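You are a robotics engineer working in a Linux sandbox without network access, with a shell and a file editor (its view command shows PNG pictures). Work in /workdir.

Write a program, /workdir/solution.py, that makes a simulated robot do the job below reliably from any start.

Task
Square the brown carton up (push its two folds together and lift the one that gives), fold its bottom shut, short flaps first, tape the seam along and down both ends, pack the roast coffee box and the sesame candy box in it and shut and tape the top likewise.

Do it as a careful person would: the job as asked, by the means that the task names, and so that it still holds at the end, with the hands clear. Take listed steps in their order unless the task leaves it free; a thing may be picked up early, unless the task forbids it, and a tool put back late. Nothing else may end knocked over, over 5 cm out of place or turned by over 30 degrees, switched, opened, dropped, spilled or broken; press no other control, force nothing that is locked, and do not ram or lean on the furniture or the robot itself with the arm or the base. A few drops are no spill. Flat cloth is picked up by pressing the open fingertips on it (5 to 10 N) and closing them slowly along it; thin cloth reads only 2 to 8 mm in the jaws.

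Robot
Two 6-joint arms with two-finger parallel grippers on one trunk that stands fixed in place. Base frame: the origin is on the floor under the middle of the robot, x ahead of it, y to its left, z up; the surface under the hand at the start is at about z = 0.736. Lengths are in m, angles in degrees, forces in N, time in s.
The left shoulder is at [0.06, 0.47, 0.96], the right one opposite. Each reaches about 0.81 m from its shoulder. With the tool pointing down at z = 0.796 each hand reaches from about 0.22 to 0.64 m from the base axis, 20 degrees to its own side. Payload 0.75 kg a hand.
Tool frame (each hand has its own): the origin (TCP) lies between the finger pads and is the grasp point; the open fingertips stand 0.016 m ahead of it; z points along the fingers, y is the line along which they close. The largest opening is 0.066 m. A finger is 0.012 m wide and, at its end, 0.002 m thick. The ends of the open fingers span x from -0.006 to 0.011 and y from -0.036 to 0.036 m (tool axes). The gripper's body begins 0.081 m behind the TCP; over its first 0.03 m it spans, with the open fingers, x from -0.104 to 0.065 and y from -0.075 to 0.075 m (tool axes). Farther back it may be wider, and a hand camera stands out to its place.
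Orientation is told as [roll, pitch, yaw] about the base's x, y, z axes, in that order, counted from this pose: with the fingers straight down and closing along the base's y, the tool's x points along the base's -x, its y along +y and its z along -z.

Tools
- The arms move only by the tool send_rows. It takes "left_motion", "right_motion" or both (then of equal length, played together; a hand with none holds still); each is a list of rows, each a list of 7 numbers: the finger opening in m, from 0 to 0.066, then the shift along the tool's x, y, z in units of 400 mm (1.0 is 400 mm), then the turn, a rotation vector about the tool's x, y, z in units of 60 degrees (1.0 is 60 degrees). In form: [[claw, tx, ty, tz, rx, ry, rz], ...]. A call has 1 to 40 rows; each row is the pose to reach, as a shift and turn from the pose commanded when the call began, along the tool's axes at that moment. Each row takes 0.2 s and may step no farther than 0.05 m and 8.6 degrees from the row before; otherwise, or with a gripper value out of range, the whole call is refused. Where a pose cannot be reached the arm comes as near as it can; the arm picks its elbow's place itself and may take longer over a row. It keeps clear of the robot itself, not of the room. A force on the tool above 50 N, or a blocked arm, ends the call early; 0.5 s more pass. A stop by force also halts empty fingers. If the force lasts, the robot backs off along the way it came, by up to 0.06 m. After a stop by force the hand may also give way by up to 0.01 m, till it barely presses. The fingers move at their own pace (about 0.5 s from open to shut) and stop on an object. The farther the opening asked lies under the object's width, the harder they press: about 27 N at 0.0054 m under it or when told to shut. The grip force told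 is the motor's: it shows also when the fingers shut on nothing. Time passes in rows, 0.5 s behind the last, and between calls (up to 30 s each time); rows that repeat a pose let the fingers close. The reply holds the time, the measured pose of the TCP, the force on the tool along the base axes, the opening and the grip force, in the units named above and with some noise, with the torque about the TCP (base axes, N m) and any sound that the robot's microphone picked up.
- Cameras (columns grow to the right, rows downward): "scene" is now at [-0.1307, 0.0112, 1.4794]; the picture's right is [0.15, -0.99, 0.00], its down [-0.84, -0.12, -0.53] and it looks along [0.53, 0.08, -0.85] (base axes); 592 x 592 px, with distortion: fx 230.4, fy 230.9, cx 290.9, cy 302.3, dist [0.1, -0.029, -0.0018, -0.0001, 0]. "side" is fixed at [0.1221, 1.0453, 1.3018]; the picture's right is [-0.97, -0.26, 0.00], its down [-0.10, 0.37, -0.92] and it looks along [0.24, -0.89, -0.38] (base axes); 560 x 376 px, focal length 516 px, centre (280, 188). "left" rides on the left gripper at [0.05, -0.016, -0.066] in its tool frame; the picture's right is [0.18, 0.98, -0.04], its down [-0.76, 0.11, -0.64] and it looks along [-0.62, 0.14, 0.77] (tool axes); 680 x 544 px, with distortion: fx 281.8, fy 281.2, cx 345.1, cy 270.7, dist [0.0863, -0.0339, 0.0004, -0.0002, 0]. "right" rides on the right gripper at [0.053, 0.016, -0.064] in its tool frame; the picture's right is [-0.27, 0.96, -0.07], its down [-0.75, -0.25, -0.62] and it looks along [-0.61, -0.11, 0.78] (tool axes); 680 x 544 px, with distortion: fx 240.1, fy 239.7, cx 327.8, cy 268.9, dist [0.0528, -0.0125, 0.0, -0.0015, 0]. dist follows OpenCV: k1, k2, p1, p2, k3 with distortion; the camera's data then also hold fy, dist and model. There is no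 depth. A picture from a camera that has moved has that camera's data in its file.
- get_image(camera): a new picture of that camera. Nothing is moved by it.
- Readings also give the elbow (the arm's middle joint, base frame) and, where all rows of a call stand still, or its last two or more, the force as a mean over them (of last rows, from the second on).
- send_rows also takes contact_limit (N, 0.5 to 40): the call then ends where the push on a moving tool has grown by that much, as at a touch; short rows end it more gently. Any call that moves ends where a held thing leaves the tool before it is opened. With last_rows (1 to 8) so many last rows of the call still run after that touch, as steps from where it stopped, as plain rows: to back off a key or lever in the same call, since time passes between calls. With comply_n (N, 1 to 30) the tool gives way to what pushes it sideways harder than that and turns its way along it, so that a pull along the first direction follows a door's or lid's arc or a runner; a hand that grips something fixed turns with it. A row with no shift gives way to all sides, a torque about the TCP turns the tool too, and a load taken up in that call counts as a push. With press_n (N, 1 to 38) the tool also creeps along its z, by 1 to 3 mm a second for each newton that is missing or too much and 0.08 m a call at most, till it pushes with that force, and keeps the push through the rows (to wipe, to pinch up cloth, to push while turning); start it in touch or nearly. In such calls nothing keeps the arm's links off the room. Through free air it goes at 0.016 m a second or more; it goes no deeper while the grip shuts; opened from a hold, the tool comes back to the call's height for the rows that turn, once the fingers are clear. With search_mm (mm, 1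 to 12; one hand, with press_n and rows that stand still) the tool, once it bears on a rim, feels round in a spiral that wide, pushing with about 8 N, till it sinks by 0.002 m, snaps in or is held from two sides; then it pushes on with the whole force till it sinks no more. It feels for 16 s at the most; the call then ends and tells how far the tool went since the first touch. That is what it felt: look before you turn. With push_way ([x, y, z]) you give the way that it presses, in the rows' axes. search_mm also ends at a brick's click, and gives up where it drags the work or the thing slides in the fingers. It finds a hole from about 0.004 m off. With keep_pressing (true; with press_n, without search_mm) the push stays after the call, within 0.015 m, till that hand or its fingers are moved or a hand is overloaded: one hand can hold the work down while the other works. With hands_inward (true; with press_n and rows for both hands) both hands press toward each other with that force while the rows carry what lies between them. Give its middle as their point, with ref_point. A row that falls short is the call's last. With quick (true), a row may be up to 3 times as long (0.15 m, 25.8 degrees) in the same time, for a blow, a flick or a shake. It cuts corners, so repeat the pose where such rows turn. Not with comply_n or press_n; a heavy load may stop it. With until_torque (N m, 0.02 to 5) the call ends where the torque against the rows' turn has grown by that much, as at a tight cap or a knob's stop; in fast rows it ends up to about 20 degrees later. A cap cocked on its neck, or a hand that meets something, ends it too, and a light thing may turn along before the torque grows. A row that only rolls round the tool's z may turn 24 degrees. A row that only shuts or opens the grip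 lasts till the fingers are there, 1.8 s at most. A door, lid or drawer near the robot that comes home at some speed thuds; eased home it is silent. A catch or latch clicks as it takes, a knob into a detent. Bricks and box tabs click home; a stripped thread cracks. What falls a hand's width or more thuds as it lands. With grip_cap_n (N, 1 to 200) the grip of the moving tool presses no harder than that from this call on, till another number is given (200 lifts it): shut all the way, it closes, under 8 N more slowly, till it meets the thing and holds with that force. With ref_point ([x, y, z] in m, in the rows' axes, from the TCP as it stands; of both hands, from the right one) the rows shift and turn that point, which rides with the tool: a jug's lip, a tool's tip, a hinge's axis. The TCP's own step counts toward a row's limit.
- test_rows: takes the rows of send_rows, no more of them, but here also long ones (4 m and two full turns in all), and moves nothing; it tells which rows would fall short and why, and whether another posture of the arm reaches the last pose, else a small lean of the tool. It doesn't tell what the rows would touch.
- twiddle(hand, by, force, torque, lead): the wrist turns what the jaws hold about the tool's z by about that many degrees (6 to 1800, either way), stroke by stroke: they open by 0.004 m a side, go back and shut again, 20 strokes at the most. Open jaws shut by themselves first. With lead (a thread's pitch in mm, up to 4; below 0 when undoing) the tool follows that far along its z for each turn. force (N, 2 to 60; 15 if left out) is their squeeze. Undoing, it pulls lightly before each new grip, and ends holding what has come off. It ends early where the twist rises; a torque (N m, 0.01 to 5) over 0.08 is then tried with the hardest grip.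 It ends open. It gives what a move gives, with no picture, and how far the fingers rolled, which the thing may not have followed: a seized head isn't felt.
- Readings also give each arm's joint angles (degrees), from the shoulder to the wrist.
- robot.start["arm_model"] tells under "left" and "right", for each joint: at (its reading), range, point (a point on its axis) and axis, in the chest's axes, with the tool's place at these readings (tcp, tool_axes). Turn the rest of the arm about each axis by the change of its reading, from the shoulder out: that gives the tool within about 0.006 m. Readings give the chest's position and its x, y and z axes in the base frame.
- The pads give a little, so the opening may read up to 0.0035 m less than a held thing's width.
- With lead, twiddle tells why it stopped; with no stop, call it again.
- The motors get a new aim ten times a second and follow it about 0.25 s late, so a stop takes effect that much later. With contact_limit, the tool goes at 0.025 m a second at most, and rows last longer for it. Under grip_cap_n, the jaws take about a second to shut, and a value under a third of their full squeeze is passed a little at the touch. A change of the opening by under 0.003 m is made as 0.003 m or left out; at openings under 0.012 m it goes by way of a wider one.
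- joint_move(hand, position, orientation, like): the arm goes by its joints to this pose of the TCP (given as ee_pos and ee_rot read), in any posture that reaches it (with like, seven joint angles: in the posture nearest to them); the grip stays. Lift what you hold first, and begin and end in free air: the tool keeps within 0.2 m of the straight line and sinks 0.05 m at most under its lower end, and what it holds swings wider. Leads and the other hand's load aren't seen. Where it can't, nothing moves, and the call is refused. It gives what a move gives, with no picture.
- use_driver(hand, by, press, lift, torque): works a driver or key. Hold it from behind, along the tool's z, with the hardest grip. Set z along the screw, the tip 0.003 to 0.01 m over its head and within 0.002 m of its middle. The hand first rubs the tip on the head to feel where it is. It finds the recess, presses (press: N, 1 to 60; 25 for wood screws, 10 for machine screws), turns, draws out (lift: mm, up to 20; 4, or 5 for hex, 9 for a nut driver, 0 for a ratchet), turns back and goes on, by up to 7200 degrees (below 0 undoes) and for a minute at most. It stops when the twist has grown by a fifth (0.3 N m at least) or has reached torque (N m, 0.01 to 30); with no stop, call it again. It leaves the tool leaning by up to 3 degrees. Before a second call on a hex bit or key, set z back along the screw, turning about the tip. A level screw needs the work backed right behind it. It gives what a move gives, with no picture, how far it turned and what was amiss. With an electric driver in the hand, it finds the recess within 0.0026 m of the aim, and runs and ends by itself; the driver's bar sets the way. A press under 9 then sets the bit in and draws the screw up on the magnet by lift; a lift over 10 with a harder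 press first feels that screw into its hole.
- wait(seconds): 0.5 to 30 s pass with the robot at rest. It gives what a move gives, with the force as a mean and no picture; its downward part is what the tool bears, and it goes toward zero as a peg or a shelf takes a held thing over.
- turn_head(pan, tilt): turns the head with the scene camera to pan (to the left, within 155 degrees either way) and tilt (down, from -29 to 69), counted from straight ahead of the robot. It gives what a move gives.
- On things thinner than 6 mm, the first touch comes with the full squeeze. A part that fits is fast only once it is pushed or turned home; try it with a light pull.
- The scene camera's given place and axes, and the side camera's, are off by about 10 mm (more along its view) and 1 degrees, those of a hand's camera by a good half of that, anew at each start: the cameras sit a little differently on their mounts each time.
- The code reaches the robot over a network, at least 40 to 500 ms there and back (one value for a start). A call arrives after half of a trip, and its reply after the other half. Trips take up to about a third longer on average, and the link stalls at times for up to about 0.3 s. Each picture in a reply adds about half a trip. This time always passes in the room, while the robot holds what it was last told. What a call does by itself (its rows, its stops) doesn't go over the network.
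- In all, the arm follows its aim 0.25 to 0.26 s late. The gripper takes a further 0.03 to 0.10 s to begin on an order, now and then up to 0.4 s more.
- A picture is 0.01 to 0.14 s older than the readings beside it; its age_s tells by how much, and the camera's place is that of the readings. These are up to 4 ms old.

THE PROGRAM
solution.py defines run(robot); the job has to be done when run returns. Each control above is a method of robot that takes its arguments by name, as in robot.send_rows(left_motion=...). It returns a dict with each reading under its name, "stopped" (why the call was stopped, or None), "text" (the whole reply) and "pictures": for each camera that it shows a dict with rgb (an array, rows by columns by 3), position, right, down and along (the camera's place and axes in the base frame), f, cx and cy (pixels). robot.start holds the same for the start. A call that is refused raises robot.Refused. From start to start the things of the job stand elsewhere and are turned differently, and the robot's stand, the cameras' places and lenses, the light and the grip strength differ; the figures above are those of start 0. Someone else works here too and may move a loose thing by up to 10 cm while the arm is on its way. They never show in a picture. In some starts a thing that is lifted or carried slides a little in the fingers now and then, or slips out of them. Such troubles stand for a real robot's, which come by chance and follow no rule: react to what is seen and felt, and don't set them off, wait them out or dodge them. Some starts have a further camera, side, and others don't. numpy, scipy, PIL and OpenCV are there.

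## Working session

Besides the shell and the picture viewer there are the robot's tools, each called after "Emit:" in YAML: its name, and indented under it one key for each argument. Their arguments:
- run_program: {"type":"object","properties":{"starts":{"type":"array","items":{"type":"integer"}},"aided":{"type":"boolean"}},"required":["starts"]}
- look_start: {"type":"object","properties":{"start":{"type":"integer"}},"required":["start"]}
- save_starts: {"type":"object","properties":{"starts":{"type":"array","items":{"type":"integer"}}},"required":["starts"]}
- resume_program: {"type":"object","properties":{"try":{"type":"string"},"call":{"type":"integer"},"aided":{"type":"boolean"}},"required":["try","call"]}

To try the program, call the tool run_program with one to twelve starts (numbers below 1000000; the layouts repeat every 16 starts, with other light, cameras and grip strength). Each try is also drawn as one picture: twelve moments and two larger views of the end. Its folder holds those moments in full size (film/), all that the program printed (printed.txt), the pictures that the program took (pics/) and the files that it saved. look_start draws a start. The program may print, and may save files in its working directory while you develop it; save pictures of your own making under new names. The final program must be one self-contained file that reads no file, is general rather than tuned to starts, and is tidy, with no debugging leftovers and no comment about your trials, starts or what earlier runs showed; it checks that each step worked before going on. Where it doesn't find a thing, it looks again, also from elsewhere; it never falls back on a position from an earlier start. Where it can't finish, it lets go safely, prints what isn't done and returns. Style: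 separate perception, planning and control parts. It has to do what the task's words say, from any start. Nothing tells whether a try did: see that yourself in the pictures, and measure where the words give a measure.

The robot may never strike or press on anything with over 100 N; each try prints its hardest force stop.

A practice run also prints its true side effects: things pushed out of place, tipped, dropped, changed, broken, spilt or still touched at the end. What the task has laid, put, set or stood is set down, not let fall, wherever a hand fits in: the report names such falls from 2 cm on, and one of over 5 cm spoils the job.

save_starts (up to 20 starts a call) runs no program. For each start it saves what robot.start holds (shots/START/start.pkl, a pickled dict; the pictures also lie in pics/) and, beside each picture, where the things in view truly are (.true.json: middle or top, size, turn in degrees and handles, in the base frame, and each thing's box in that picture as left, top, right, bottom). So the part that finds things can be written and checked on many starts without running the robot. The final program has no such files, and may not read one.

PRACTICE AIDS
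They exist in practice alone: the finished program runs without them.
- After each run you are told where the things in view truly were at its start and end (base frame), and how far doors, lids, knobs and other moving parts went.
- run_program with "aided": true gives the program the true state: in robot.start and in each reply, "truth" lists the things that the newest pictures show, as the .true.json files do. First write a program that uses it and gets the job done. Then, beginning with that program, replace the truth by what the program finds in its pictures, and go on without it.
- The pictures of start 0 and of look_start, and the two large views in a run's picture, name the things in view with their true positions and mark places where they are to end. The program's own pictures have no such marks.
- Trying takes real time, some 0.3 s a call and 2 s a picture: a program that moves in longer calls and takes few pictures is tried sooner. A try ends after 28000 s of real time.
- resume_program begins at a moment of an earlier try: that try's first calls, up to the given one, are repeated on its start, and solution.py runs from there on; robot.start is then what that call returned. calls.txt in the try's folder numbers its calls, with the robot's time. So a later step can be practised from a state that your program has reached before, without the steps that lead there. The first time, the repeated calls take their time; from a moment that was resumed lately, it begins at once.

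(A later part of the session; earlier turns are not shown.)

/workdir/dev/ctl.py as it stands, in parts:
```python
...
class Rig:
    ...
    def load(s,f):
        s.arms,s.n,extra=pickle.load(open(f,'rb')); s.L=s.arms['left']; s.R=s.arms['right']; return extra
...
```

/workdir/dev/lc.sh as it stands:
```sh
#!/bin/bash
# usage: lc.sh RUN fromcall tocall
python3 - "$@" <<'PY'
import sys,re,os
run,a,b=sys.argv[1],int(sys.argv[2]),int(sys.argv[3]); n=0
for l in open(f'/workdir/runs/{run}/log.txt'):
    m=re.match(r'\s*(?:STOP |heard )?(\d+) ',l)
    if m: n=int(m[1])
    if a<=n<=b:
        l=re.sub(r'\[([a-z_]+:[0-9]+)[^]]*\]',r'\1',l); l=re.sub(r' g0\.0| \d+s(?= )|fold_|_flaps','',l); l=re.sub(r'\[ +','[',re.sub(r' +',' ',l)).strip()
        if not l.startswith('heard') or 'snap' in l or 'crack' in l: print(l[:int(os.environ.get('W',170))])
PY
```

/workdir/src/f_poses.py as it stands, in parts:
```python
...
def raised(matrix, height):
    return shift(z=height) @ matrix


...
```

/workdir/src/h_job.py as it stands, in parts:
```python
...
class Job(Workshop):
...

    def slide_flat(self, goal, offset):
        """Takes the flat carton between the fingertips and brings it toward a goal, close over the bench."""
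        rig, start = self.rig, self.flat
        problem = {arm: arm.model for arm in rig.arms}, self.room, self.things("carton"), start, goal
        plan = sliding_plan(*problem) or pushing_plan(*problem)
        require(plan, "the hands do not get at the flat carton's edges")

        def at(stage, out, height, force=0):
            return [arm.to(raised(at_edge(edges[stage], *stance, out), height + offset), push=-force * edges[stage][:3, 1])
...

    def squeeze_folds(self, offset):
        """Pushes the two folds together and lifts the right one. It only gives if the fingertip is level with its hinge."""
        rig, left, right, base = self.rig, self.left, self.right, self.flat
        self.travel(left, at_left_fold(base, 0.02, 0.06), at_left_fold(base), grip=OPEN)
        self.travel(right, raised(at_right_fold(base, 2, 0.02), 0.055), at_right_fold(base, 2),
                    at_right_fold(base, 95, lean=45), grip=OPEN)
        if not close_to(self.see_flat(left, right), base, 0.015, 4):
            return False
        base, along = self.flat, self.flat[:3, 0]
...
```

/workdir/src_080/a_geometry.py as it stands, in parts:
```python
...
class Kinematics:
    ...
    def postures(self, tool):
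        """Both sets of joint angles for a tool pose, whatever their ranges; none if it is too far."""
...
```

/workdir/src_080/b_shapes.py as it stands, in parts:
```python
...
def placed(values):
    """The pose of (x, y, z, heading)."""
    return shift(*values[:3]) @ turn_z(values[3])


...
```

Emit:
resume_program:
  try: "081_start12"
  call: 107
  aided: true

```text
start 12: the program ran to its end; ended at 1115 s after 558 calls; force stops 0; side effects: gift carton back top is still touched; gift carton front top is still touched; parcel gun is still touched; picture: runs/082_start12/film.png
truly, at the start (base frame, m): roast coffee box middle [0.406, 0.014, 0.776], turned 104.0 degrees; brown carton inside top [0.577, -0.158, 0.824], turned 177.0 degrees; sesame candy box middle [0.517, 0.035, 0.766], turned 172.0 degrees; yellow lantern pane middle [0.485, 0.833, 0.806], turned -89.0 degrees; brown carton back top flap middle [0.421, -0.285, 0.756], turned to 0.0 degrees (shut 90.0, open 0.0); red lantern pane middle [0.542, 0.834, 0.806], turned -89.0 degrees; brown carton back wall middle [0.425, -0.196, 0.756], turned to 178.0 degrees (shut 90.0, open 0.0); green lantern pane middle [0.596, 0.835, 0.806], turned -89.0 degrees; brown carton front top flap middle [0.571, -0.291, 0.747], turned to 0.0 degrees (shut 90.0, open 0.0); red lantern pane middle [0.48, 0.933, 0.806], turned -89.0 degrees; brown carton left top flap middle [0.606, -0.289, 0.754], turned to 0.0 degrees (shut 90.0, open 0.0); pine pane holder middle [0.54, 0.884, 0.758], turned -89.0 degrees; green lantern pane middle [0.537, 0.934, 0.806], turned -89.0 degrees; brown carton back bottom flap middle [0.429, -0.107, 0.756], turned to 0.0 degrees (shut 90.0, open 0.0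); brown carton right bottom flap middle [0.394, -0.109, 0.75], turned to -0.0 degrees (shut 90.0, open 0.0); brown carton left wall middle [0.61, -0.204, 0.754], turned to 2.0 degrees (shut 90.0, open 0.0)
truly, at the end (base frame, m): brown carton middle [0.354, -0.143, 0.798], turned 156.0 degrees; roast coffee box middle [0.327, -0.041, 0.783], turned 67.0 degrees; brown carton inside top [0.386, -0.073, 0.753], turned 156.0 degrees; sesame candy box middle [0.404, -0.068, 0.771], turned 65.0 degrees; brown carton right top flap middle [0.316, -0.04, 0.844], turned to 90.0 degrees (shut 90.0, open 0.0); red tape gun middle [0.325, -0.557, 1.089], turned 160.0 degrees; brown carton back top flap middle [0.396, -0.035, 0.848], turned to 90.3 degrees (shut 90.0, open 0.0); brown carton front top flap middle [0.37, -0.108, 0.848], turned to 90.3 degrees (shut 90.0, open 0.0); brown carton right wall middle [0.281, -0.026, 0.798], turned to 87.5 degrees (shut 90.0, open 0.0); brown carton right bottom flap middle [0.316, -0.04, 0.751], turned to 89.7 degrees (shut 90.0, open 0.0); brown carton back wall middle [0.411, 0.0, 0.798], turned to 92.5 degrees (shut 90.0, open 0.0); brown carton back bottom flap middle [0.396, -0.035, 0.747], turned to 90.0 degrees (shut 90.0, open 0.0); brown carton left top flap middle [0.449, -0.103, 0.845], turned to 90.0 degrees (shut 90.0, open 0.0); brown carton front bottom flap middle [0.37, -0.108, 0.747], turned to 90.0 degrees (shut 90.0, open 0.0); brown carton left bottom flap middle [0.449, -0.103, 0.751], turned to 89.7 degrees (shut 90.0, open 0.0); brown carton left wall middle [0.485, -0.117, 0.798], turned to 87.5 degrees (shut 90.0, open 0.0)
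truly, parts that move: brown carton back top flap turns from 90 (shut) to 0 (open) degrees: 0 at the start, -27 to 90.5 on the way, 90.3 at the end; brown carton back wall turns from 90 (shut) to 0 (open) degrees: 178 at the start, 45 to 178 on the way, 92.5 at the end; brown carton front top flap turns from 90 (shut) to 0 (open) degrees: 0 at the start, -83.8 to 90.3 on the way, 90.3 at the end; brown carton left top flap turns from 90 (shut) to 0 (open) degrees: 0 at the start, -0.5 to 105.3 on the way, 90 at the end; brown carton back bottom flap turns from 90 (shut) to 0 (open) degrees: 0 at the start, -26 to 90.5 on the way, 90 at the end; brown carton right bottom flap turns from 90 (shut) to 0 (open) degrees: -0 at the start, -0.2 to 108.6 on the way, 89.7 at the end; brown carton left wall turns from 90 (shut) to 0 (open) degrees: 2 at the start, 2 to 135 on the way, 87.5 at the end; brown carton front bottom flap turns from 90 (shut) to 0 (open) degrees: 0 at the start, -83.5 to 90.3 on the way, 90 at the end
resumed dq [np.float64(0.0), np.float64(0.0)]
open 185, stand 202, square 219, fold 309, 337 Trying again, because the tape did not take
tape 405, turn 426, splay 444, 476 roast coffee box [0.0, 0.04]
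coffee 477, 505 sesame candy box [0.05, 0.05]
candy 506, fold2 593, 643 Trying again, because the right hand cannot reach [ 0.42 -0.61  0.76]
658 Trying again, because the tape gun is not to be seen
FAIL tape2 Failure('the tape gun is not to be seen') 665 [748, 637, 544, 93, 75]
```

```bash
cd /workdir/dev && W=120 ./lc.sh 082_start12 108 185 | grep -E "lay_out|slide_flat:28[0-9]|squeeze_folds:3(1[5-9]|2)" | sed 's/slide_flat//; s/squeeze_folds//' | awk 'NR<=9 || /lay_out/ || /:3[12]/'; W=130 ./lc.sh 082_start12 325 338; W=140 ./lc.sh 082_start12 594 660 | grep -E "see_|Try|clear|return|release"
```

```text
109 see_flat lay_out:293 [0.585 -0.197 0.739] 177.9 sup [1.0, 0.95] 0.3s
118 :280 l [506 -59 761] lag[1 1 -1] F[3 3 -5] | r [509 -331 756] lag[-2 -1 1] F[-4 -9 0]
119 :282 l [502 -59 769] lag[5 1 2] F[6 0 -5] | r [510 -331 770] lag[-3 -1 -2] F[5 -7 -4]
120 :282 l [457 -19 769] lag[4 1 2] F[4 0 -5] | r [493 -288 767] lag[0 -2 1] F[-4 -8 2]
121 :282 l [411 19 770] lag[4 -1 1] F[0 2 -6] | r [478 -244 765] lag[1 -4 3] F[-3 -9 1]
122 :282 l [398 14 769] lag[1 0 2] F[-6 15 3] | r [494 -240 766] lag[1 -3 2] F[-3 -8 1]
123 :285 l [398 13 763] lag[1 0 2] F[-4 12 3] | r [495 -240 761] lag[0 -3 1] F[0 -9 0]
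124 :286 l [394 27 766] lag[0 0 -1] F[2 -5 -3] | r [501 -259 762] lag[-2 1 0] F[-5 -2 2]
125 :287 l [394 28 816] lag[1 -1 -1] F[2 -6 -3] | r [502 -259 813] lag[-3 1 -1] F[-1 0 -3]
127 see_flat lay_out:293 [0.52 -0.09 0.739] -161.4 sup [0.94, 0.88] 0.2s
145 see_flat lay_out:293 [0.439 0.029 0.739] -130.9 sup [0.96, 0.97] 0.2s
163 see_flat lay_out:293 [0.398 0.037 0.739] -100.5 sup [0.99, 0.96] 0.2s
174 :315 l [426 162 755] lag[-4 -6 -2] F[-6 6 7] | r [354 -228 762] lag[-1 0 -1] F[-3 -2 3]
175 :316 l [425 157 756] lag[-3 0 -3] F[-1 10 1] | r [353 -228 761] lag[-1 -2 0] F[-1 -8 0]
176 :317 r [350 -230 776] lag[3 -1 0] F[3 -4 -5]
177 :320 l [424 156 756] lag[-2 2 -3] F[-2 9 1] | r [357 -219 819] lag[-2 1 -1] F[-2 -9 -3]
178 :320 l [425 155 756] lag[-3 3 -3] F[3 12 0] | r [357 -215 823] lag[-1 -2 -4] F[-3 -13 0]
325 lay_strip:584 r [527 -210 1076] lag[-1 0 6] F[0 1 -2] g21.8 nose[144 -82 -26]
326 lay_strip:584 r [556 -135 1061] lag[0 0 -2] F[-7 -4 -5] g21.8 nose[140 0 -41]
327 roll:579 r [541 -131 1059] lag[2 1 0] F[8 4 -2] g21.8 nose[124 -3 -43]
328 roll:579 r [535 -122 1059] lag[9 -7 1] F[10 2 -4] g21.8 nose[110 3 -43]
329 roll:579 r [519 -115 1087] lag[7 -6 5] F[10 1 -4] g21.8 nose[112 2 -17]
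330 roll:579 r [515 -109 1108] lag[7 -11 -8] F[5 1 -3] g21.8 nose[107 9 4]
331 roll:579 r [513 -107 1109] lag[9 -12 -6] F[4 -1 -7] g21.8 nose[105 10 5]
332 roll:579 r [513 -107 1111] lag[9 -12 -5] F[3 -2 -6] g21.8 nose[103 10 7]
333 roll:579 r [505 -99 1116] lag[17 -21 -7] F[0 1 -5] g21.8 nose[90 14 13]
334 roll:579 r [494 -98 1117] lag[16 -15 -8] F[6 3 1] g21.8 nose[80 11 13]
335 roll:579 r [486 -96 1117] lag[12 -12 0] F[7 3 2] g21.8 nose[73 7 13]
336 roll:579 r [465 -92 1117] lag[4 -3 -1] F[5 3 4] g21.8 nose[54 2 13]
337 roll:579 r [431 -74 1117] lag[2 -3 -1] F[4 1 8] g21.8 nose[17 3 13]
337 Trying again, because the tape did not take
338 clear_hand:729 r [430 -72 1122] lag[1 -3 -5] F[0 0 -8] g21.8 nose[15 6 18]
595 see_gun take_gun:544 [0.469 -0.606 0.739] -26 err [-3 3 0] handle [-2 3 0] sup [0.9] 0.3s
599 see_gun grip_gun:512 [0.47 -0.61 0.739] -25 err [-2 -1 0] handle [-2 -1 0] sup [0.82] 0.4s
608 see_held_gun take_gun:552 in hand [1 0 1] [0.6 -1.6 -0.4] err [3 4 -1] handle [4 4 -1] sup [0.78] 0.2s
643 Trying again, because the right hand cannot reach [0.42 -0.61 0.76]
644 clear_hand:729 r [150 9 1050] lag[0 -2 -3] F[0 0 -8] g22.1 nose[-163 -36 45]
645 clear_hand:731 r [151 7 1080] lag[0 0 -3] F[0 2 -8] g22.1 nose[-162 -37 74]
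647 clear_hand:729 l [385 76 930] lag[0 -1 1] F[-1 -2 -3]
648 clear_hand:737 l [374 123 982] lag[0 0 -1] F[3 -4 0]
651 see_carton hold_seam:629 [0.393 -0.068 0.791] h-23.8 tilt0 c92 [90 90 90 90] err [4 0 -1] | sup [0.97] 0.1s
658 see_gun take_gun:544 FAILED (the tape gun is not to be seen) guess sup [0.2, 0.21] 0.7s
658 Trying again, because the tape gun is not to be seen
659 clear_hand:729 r [376 -547 1125] lag[0 0 -3] F[-1 -1 -7] g21.8 nose[64 -426 136]
660 clear_hand:731 r [377 -546 1155] lag[-1 0 -2] F[-2 0 -5] g21.8 nose[64 -425 166]
```

```bash
cd /workdir/dev && grep -E "heard 3[0-9][0-9]" ../runs/082_start12/log.txt | tr -s ' \n' ' ' | sed 's/heard//g'; echo; W=130 ./lc.sh 082_start12 338 378 | grep -E "see_|roll" | head -12; cat >> lib.py <<'EOF'
def recs(r):
    f=open(f'/workdir/runs/{r}/rec.pkl','rb')
    while True:
        try: yield pickle.load(f)
        except EOFError: return
def state(r): return pickle.load(open(f'/workdir/runs/{r}.pkl','rb'))[0]
EOF
python3 - <<'EOF'
from lib import *
J=state('082_start12/fold2'); m=J.right.model; print(m.limits.T)
g=placed((.47,-.61,.739,-25))
for h in(.1,.05,.025,0):
    print(h,[q.round() for q in m.postures(raised(g@GUN_GRIP,h))])
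EOF
cd ../runs; for r in 076_start2 076_start7 081_start4 081_start8 082_start12; do grep -A9 -E "nose\[ *1[34][0-9] +-?[0-9] +-4" $r/log.txt | grep -E "roll|heard" | grep -o -E "F\[[^]]*\]|nose\[[^]]*\]|rip" | sed 's/nose//; s/\[ */[/' | tr -s ' \n' ' ' | cut -c1-420; echo; done
```

```text
  365 rip  366 rip  368 rip  370 rip  372 rip  373 rip  379 rip, rip, rip  380 rip, rip  381 rip, rip  388 rip  389 rip  391 snap 
348 see_gun take_gun:544 [0.467 -0.604 0.739] -27 err [-2 2 0] handle [-2 4 0] sup [0.88] 0.4s
352 see_gun grip_gun:512 [0.467 -0.608 0.739] -26 err [-2 -1 0] handle [-2 -1 0] sup [0.82] 0.5s
361 see_held_gun take_gun:552 in hand [0 0 1] [0.8 -1.7 -0.3] err [4 4 -2] handle [4 3 0] sup [0.75] 0.2s
364 roll:579 r [550 -126 1057] lag[1 2 1] F[9 4 -3] g21.8 nose[125 -3 -44]
365 roll:579 r [547 -123 1058] lag[4 -1 1] F[8 -1 -5] g22.1 nose[118 -1 -43]
366 roll:579 r [531 -112 1088] lag[3 -4 4] F[13 1 -3] g21.8 nose[119 2 -15]
367 roll:579 r [528 -111 1104] lag[2 -4 -4] F[5 -2 -6] g21.8 nose[117 3 0]
368 roll:579 r [524 -106 1111] lag[6 -8 -8] F[2 -2 -5] g21.8 nose[112 7 7]
369 roll:579 r [521 -102 1116] lag[9 -12 -10] F[1 -4 -3] g21.8 nose[106 11 12]
370 roll:579 r [502 -93 1117] lag[16 -15 -11] F[7 4 4] g21.8 nose[82 11 14]
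371 roll:579 r [493 -91 1116] lag[12 -11 0] F[4 1 0] g21.8 nose[73 5 13]
372 roll:579 r [474 -86 1116] lag[3 -3 0] F[6 3 6] g21.8 nose[54 2 13]
[[-175. -104.    2. -175. -105. -175.]
 [ 175.   70.  178.  175.  126.  175.]]
0.1 [array([ -18.,    3.,  141., -150.,   10.,  -27.]), array([-18.,   3., 141.,  30.,  -5., 153.])]
0.05 [array([ -18.,   14.,  142., -170.,   21.,   -6.]), array([-18.,  14., 142.,  10., -16., 174.])]
0.025 [array([ -18.,   20.,  142., -173.,   27.,   -3.]), array([-18.,  20., 142.,   7., -21., 177.])]
0 [array([ -18.,   26.,  141., -174.,   32.,   -1.]), array([-18.,  26., 141.,   6., -27., 179.])]
F[8 5 -3] [127 -2 -43] rip F[11 0 -4] [121 0 -43] rip F[13 2 -4] [120 -1 -16] rip F[4 -2 -4] [116 5 2] F[3 -3 -4] [112 7 6] F[0 -1 -4] [97 12 12] F[8 4 -5] [125 -1 -43] rip F[12 -1 -6] [121 1 -42] rip F[13 1 -6] [120 2 -14] F[5 -3 -8] [119 3 -3] rip F[5 -2 -7] [115 7 6] F[3 -2 -5] [111 7 9] 

F[10 4 -2] [124 -1 -45] rip F[7 -1 -6] [120 -1 -45] rip F[14 2 -2] [120 0 -16] F[4 -4 -8] [120 2 -4] rip F[4 -3 -5] [114 8 6] F[1 -3 -6] [113 7 7] F[9 4 -4] [126 -3 -44] rip F[11 0 -6] [120 0 -43] rip F[13 1 -5] [118 3 -15] F[5 -4 -8] [118 5 -3] F[6 -2 -7] [118 6 1] rip F[5 -2 -7] [112 9 8] 

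rip F[11 7 -1] [126 -3 -45] rip rip F[9 0 -4] [117 -1 -44] rip rip F[14 4 -1] [117 2 -16] rip rip F[4 -2 -5] [116 5 2] rip F[6 0 -3] [112 9 5] rip F[-1 -6 -6] [112 8 6] 

rip F[8 3 -4] [125 -2 -46] rip rip F[12 0 -4] [119 -1 -43] rip rip F[6 -3 -8] [119 0 -16] rip F[5 -3 -5] [118 4 -1] rip rip F[3 -4 -5] [112 7 9] rip F[2 -2 -4] [107 8 12] 

rip F[8 4 -2] [124 -3 -43] rip F[10 2 -4] [110 3 -43] rip F[10 1 -4] [112 2 -17] rip F[5 1 -3] [107 9 4] rip F[4 -1 -7] [105 10 5] rip F[3 -2 -6] [103 10 7] rip F[0 1 -5] [90 14 13] rip F[6 3 1] [80 11 13] rip F[7 3 2] [73 7 13] 
```

```bash
cd /workdir && wc -l src/*.py && ls dev
```

```text
   227 src/a_geometry.py
   147 src/b_shapes.py
   407 src/c_vision.py
    51 src/d_calibration.py
   197 src/e_planning.py
   240 src/f_poses.py
   279 src/g_control.py
   786 src/h_job.py
  2334 total
__pycache__
a_geometry.py
allstarts.py
ba.py
build.sh
cal1.pkl
cal13.pkl
calstudy.py
cam.py
coll.py
ctl.py
dry.py
dry2.py
dryall.sh
ed.py
fine.py
fitmodel.py
fitmodel2.py
fitsag.py
handview.py
harness.py
kin.py
lc.sh
lg.sh
lib.py
mk.sh
mkcal.py
mont.py
reachmap.py
rebox.py
rec.py
recarton.py
regun.py
roller.py
steps.py
stiff.py
t_cal.py
t_cal2.py
t_grasp.py
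t_gun.py
t_lay.py
t_occ.py
t_spot.py
```

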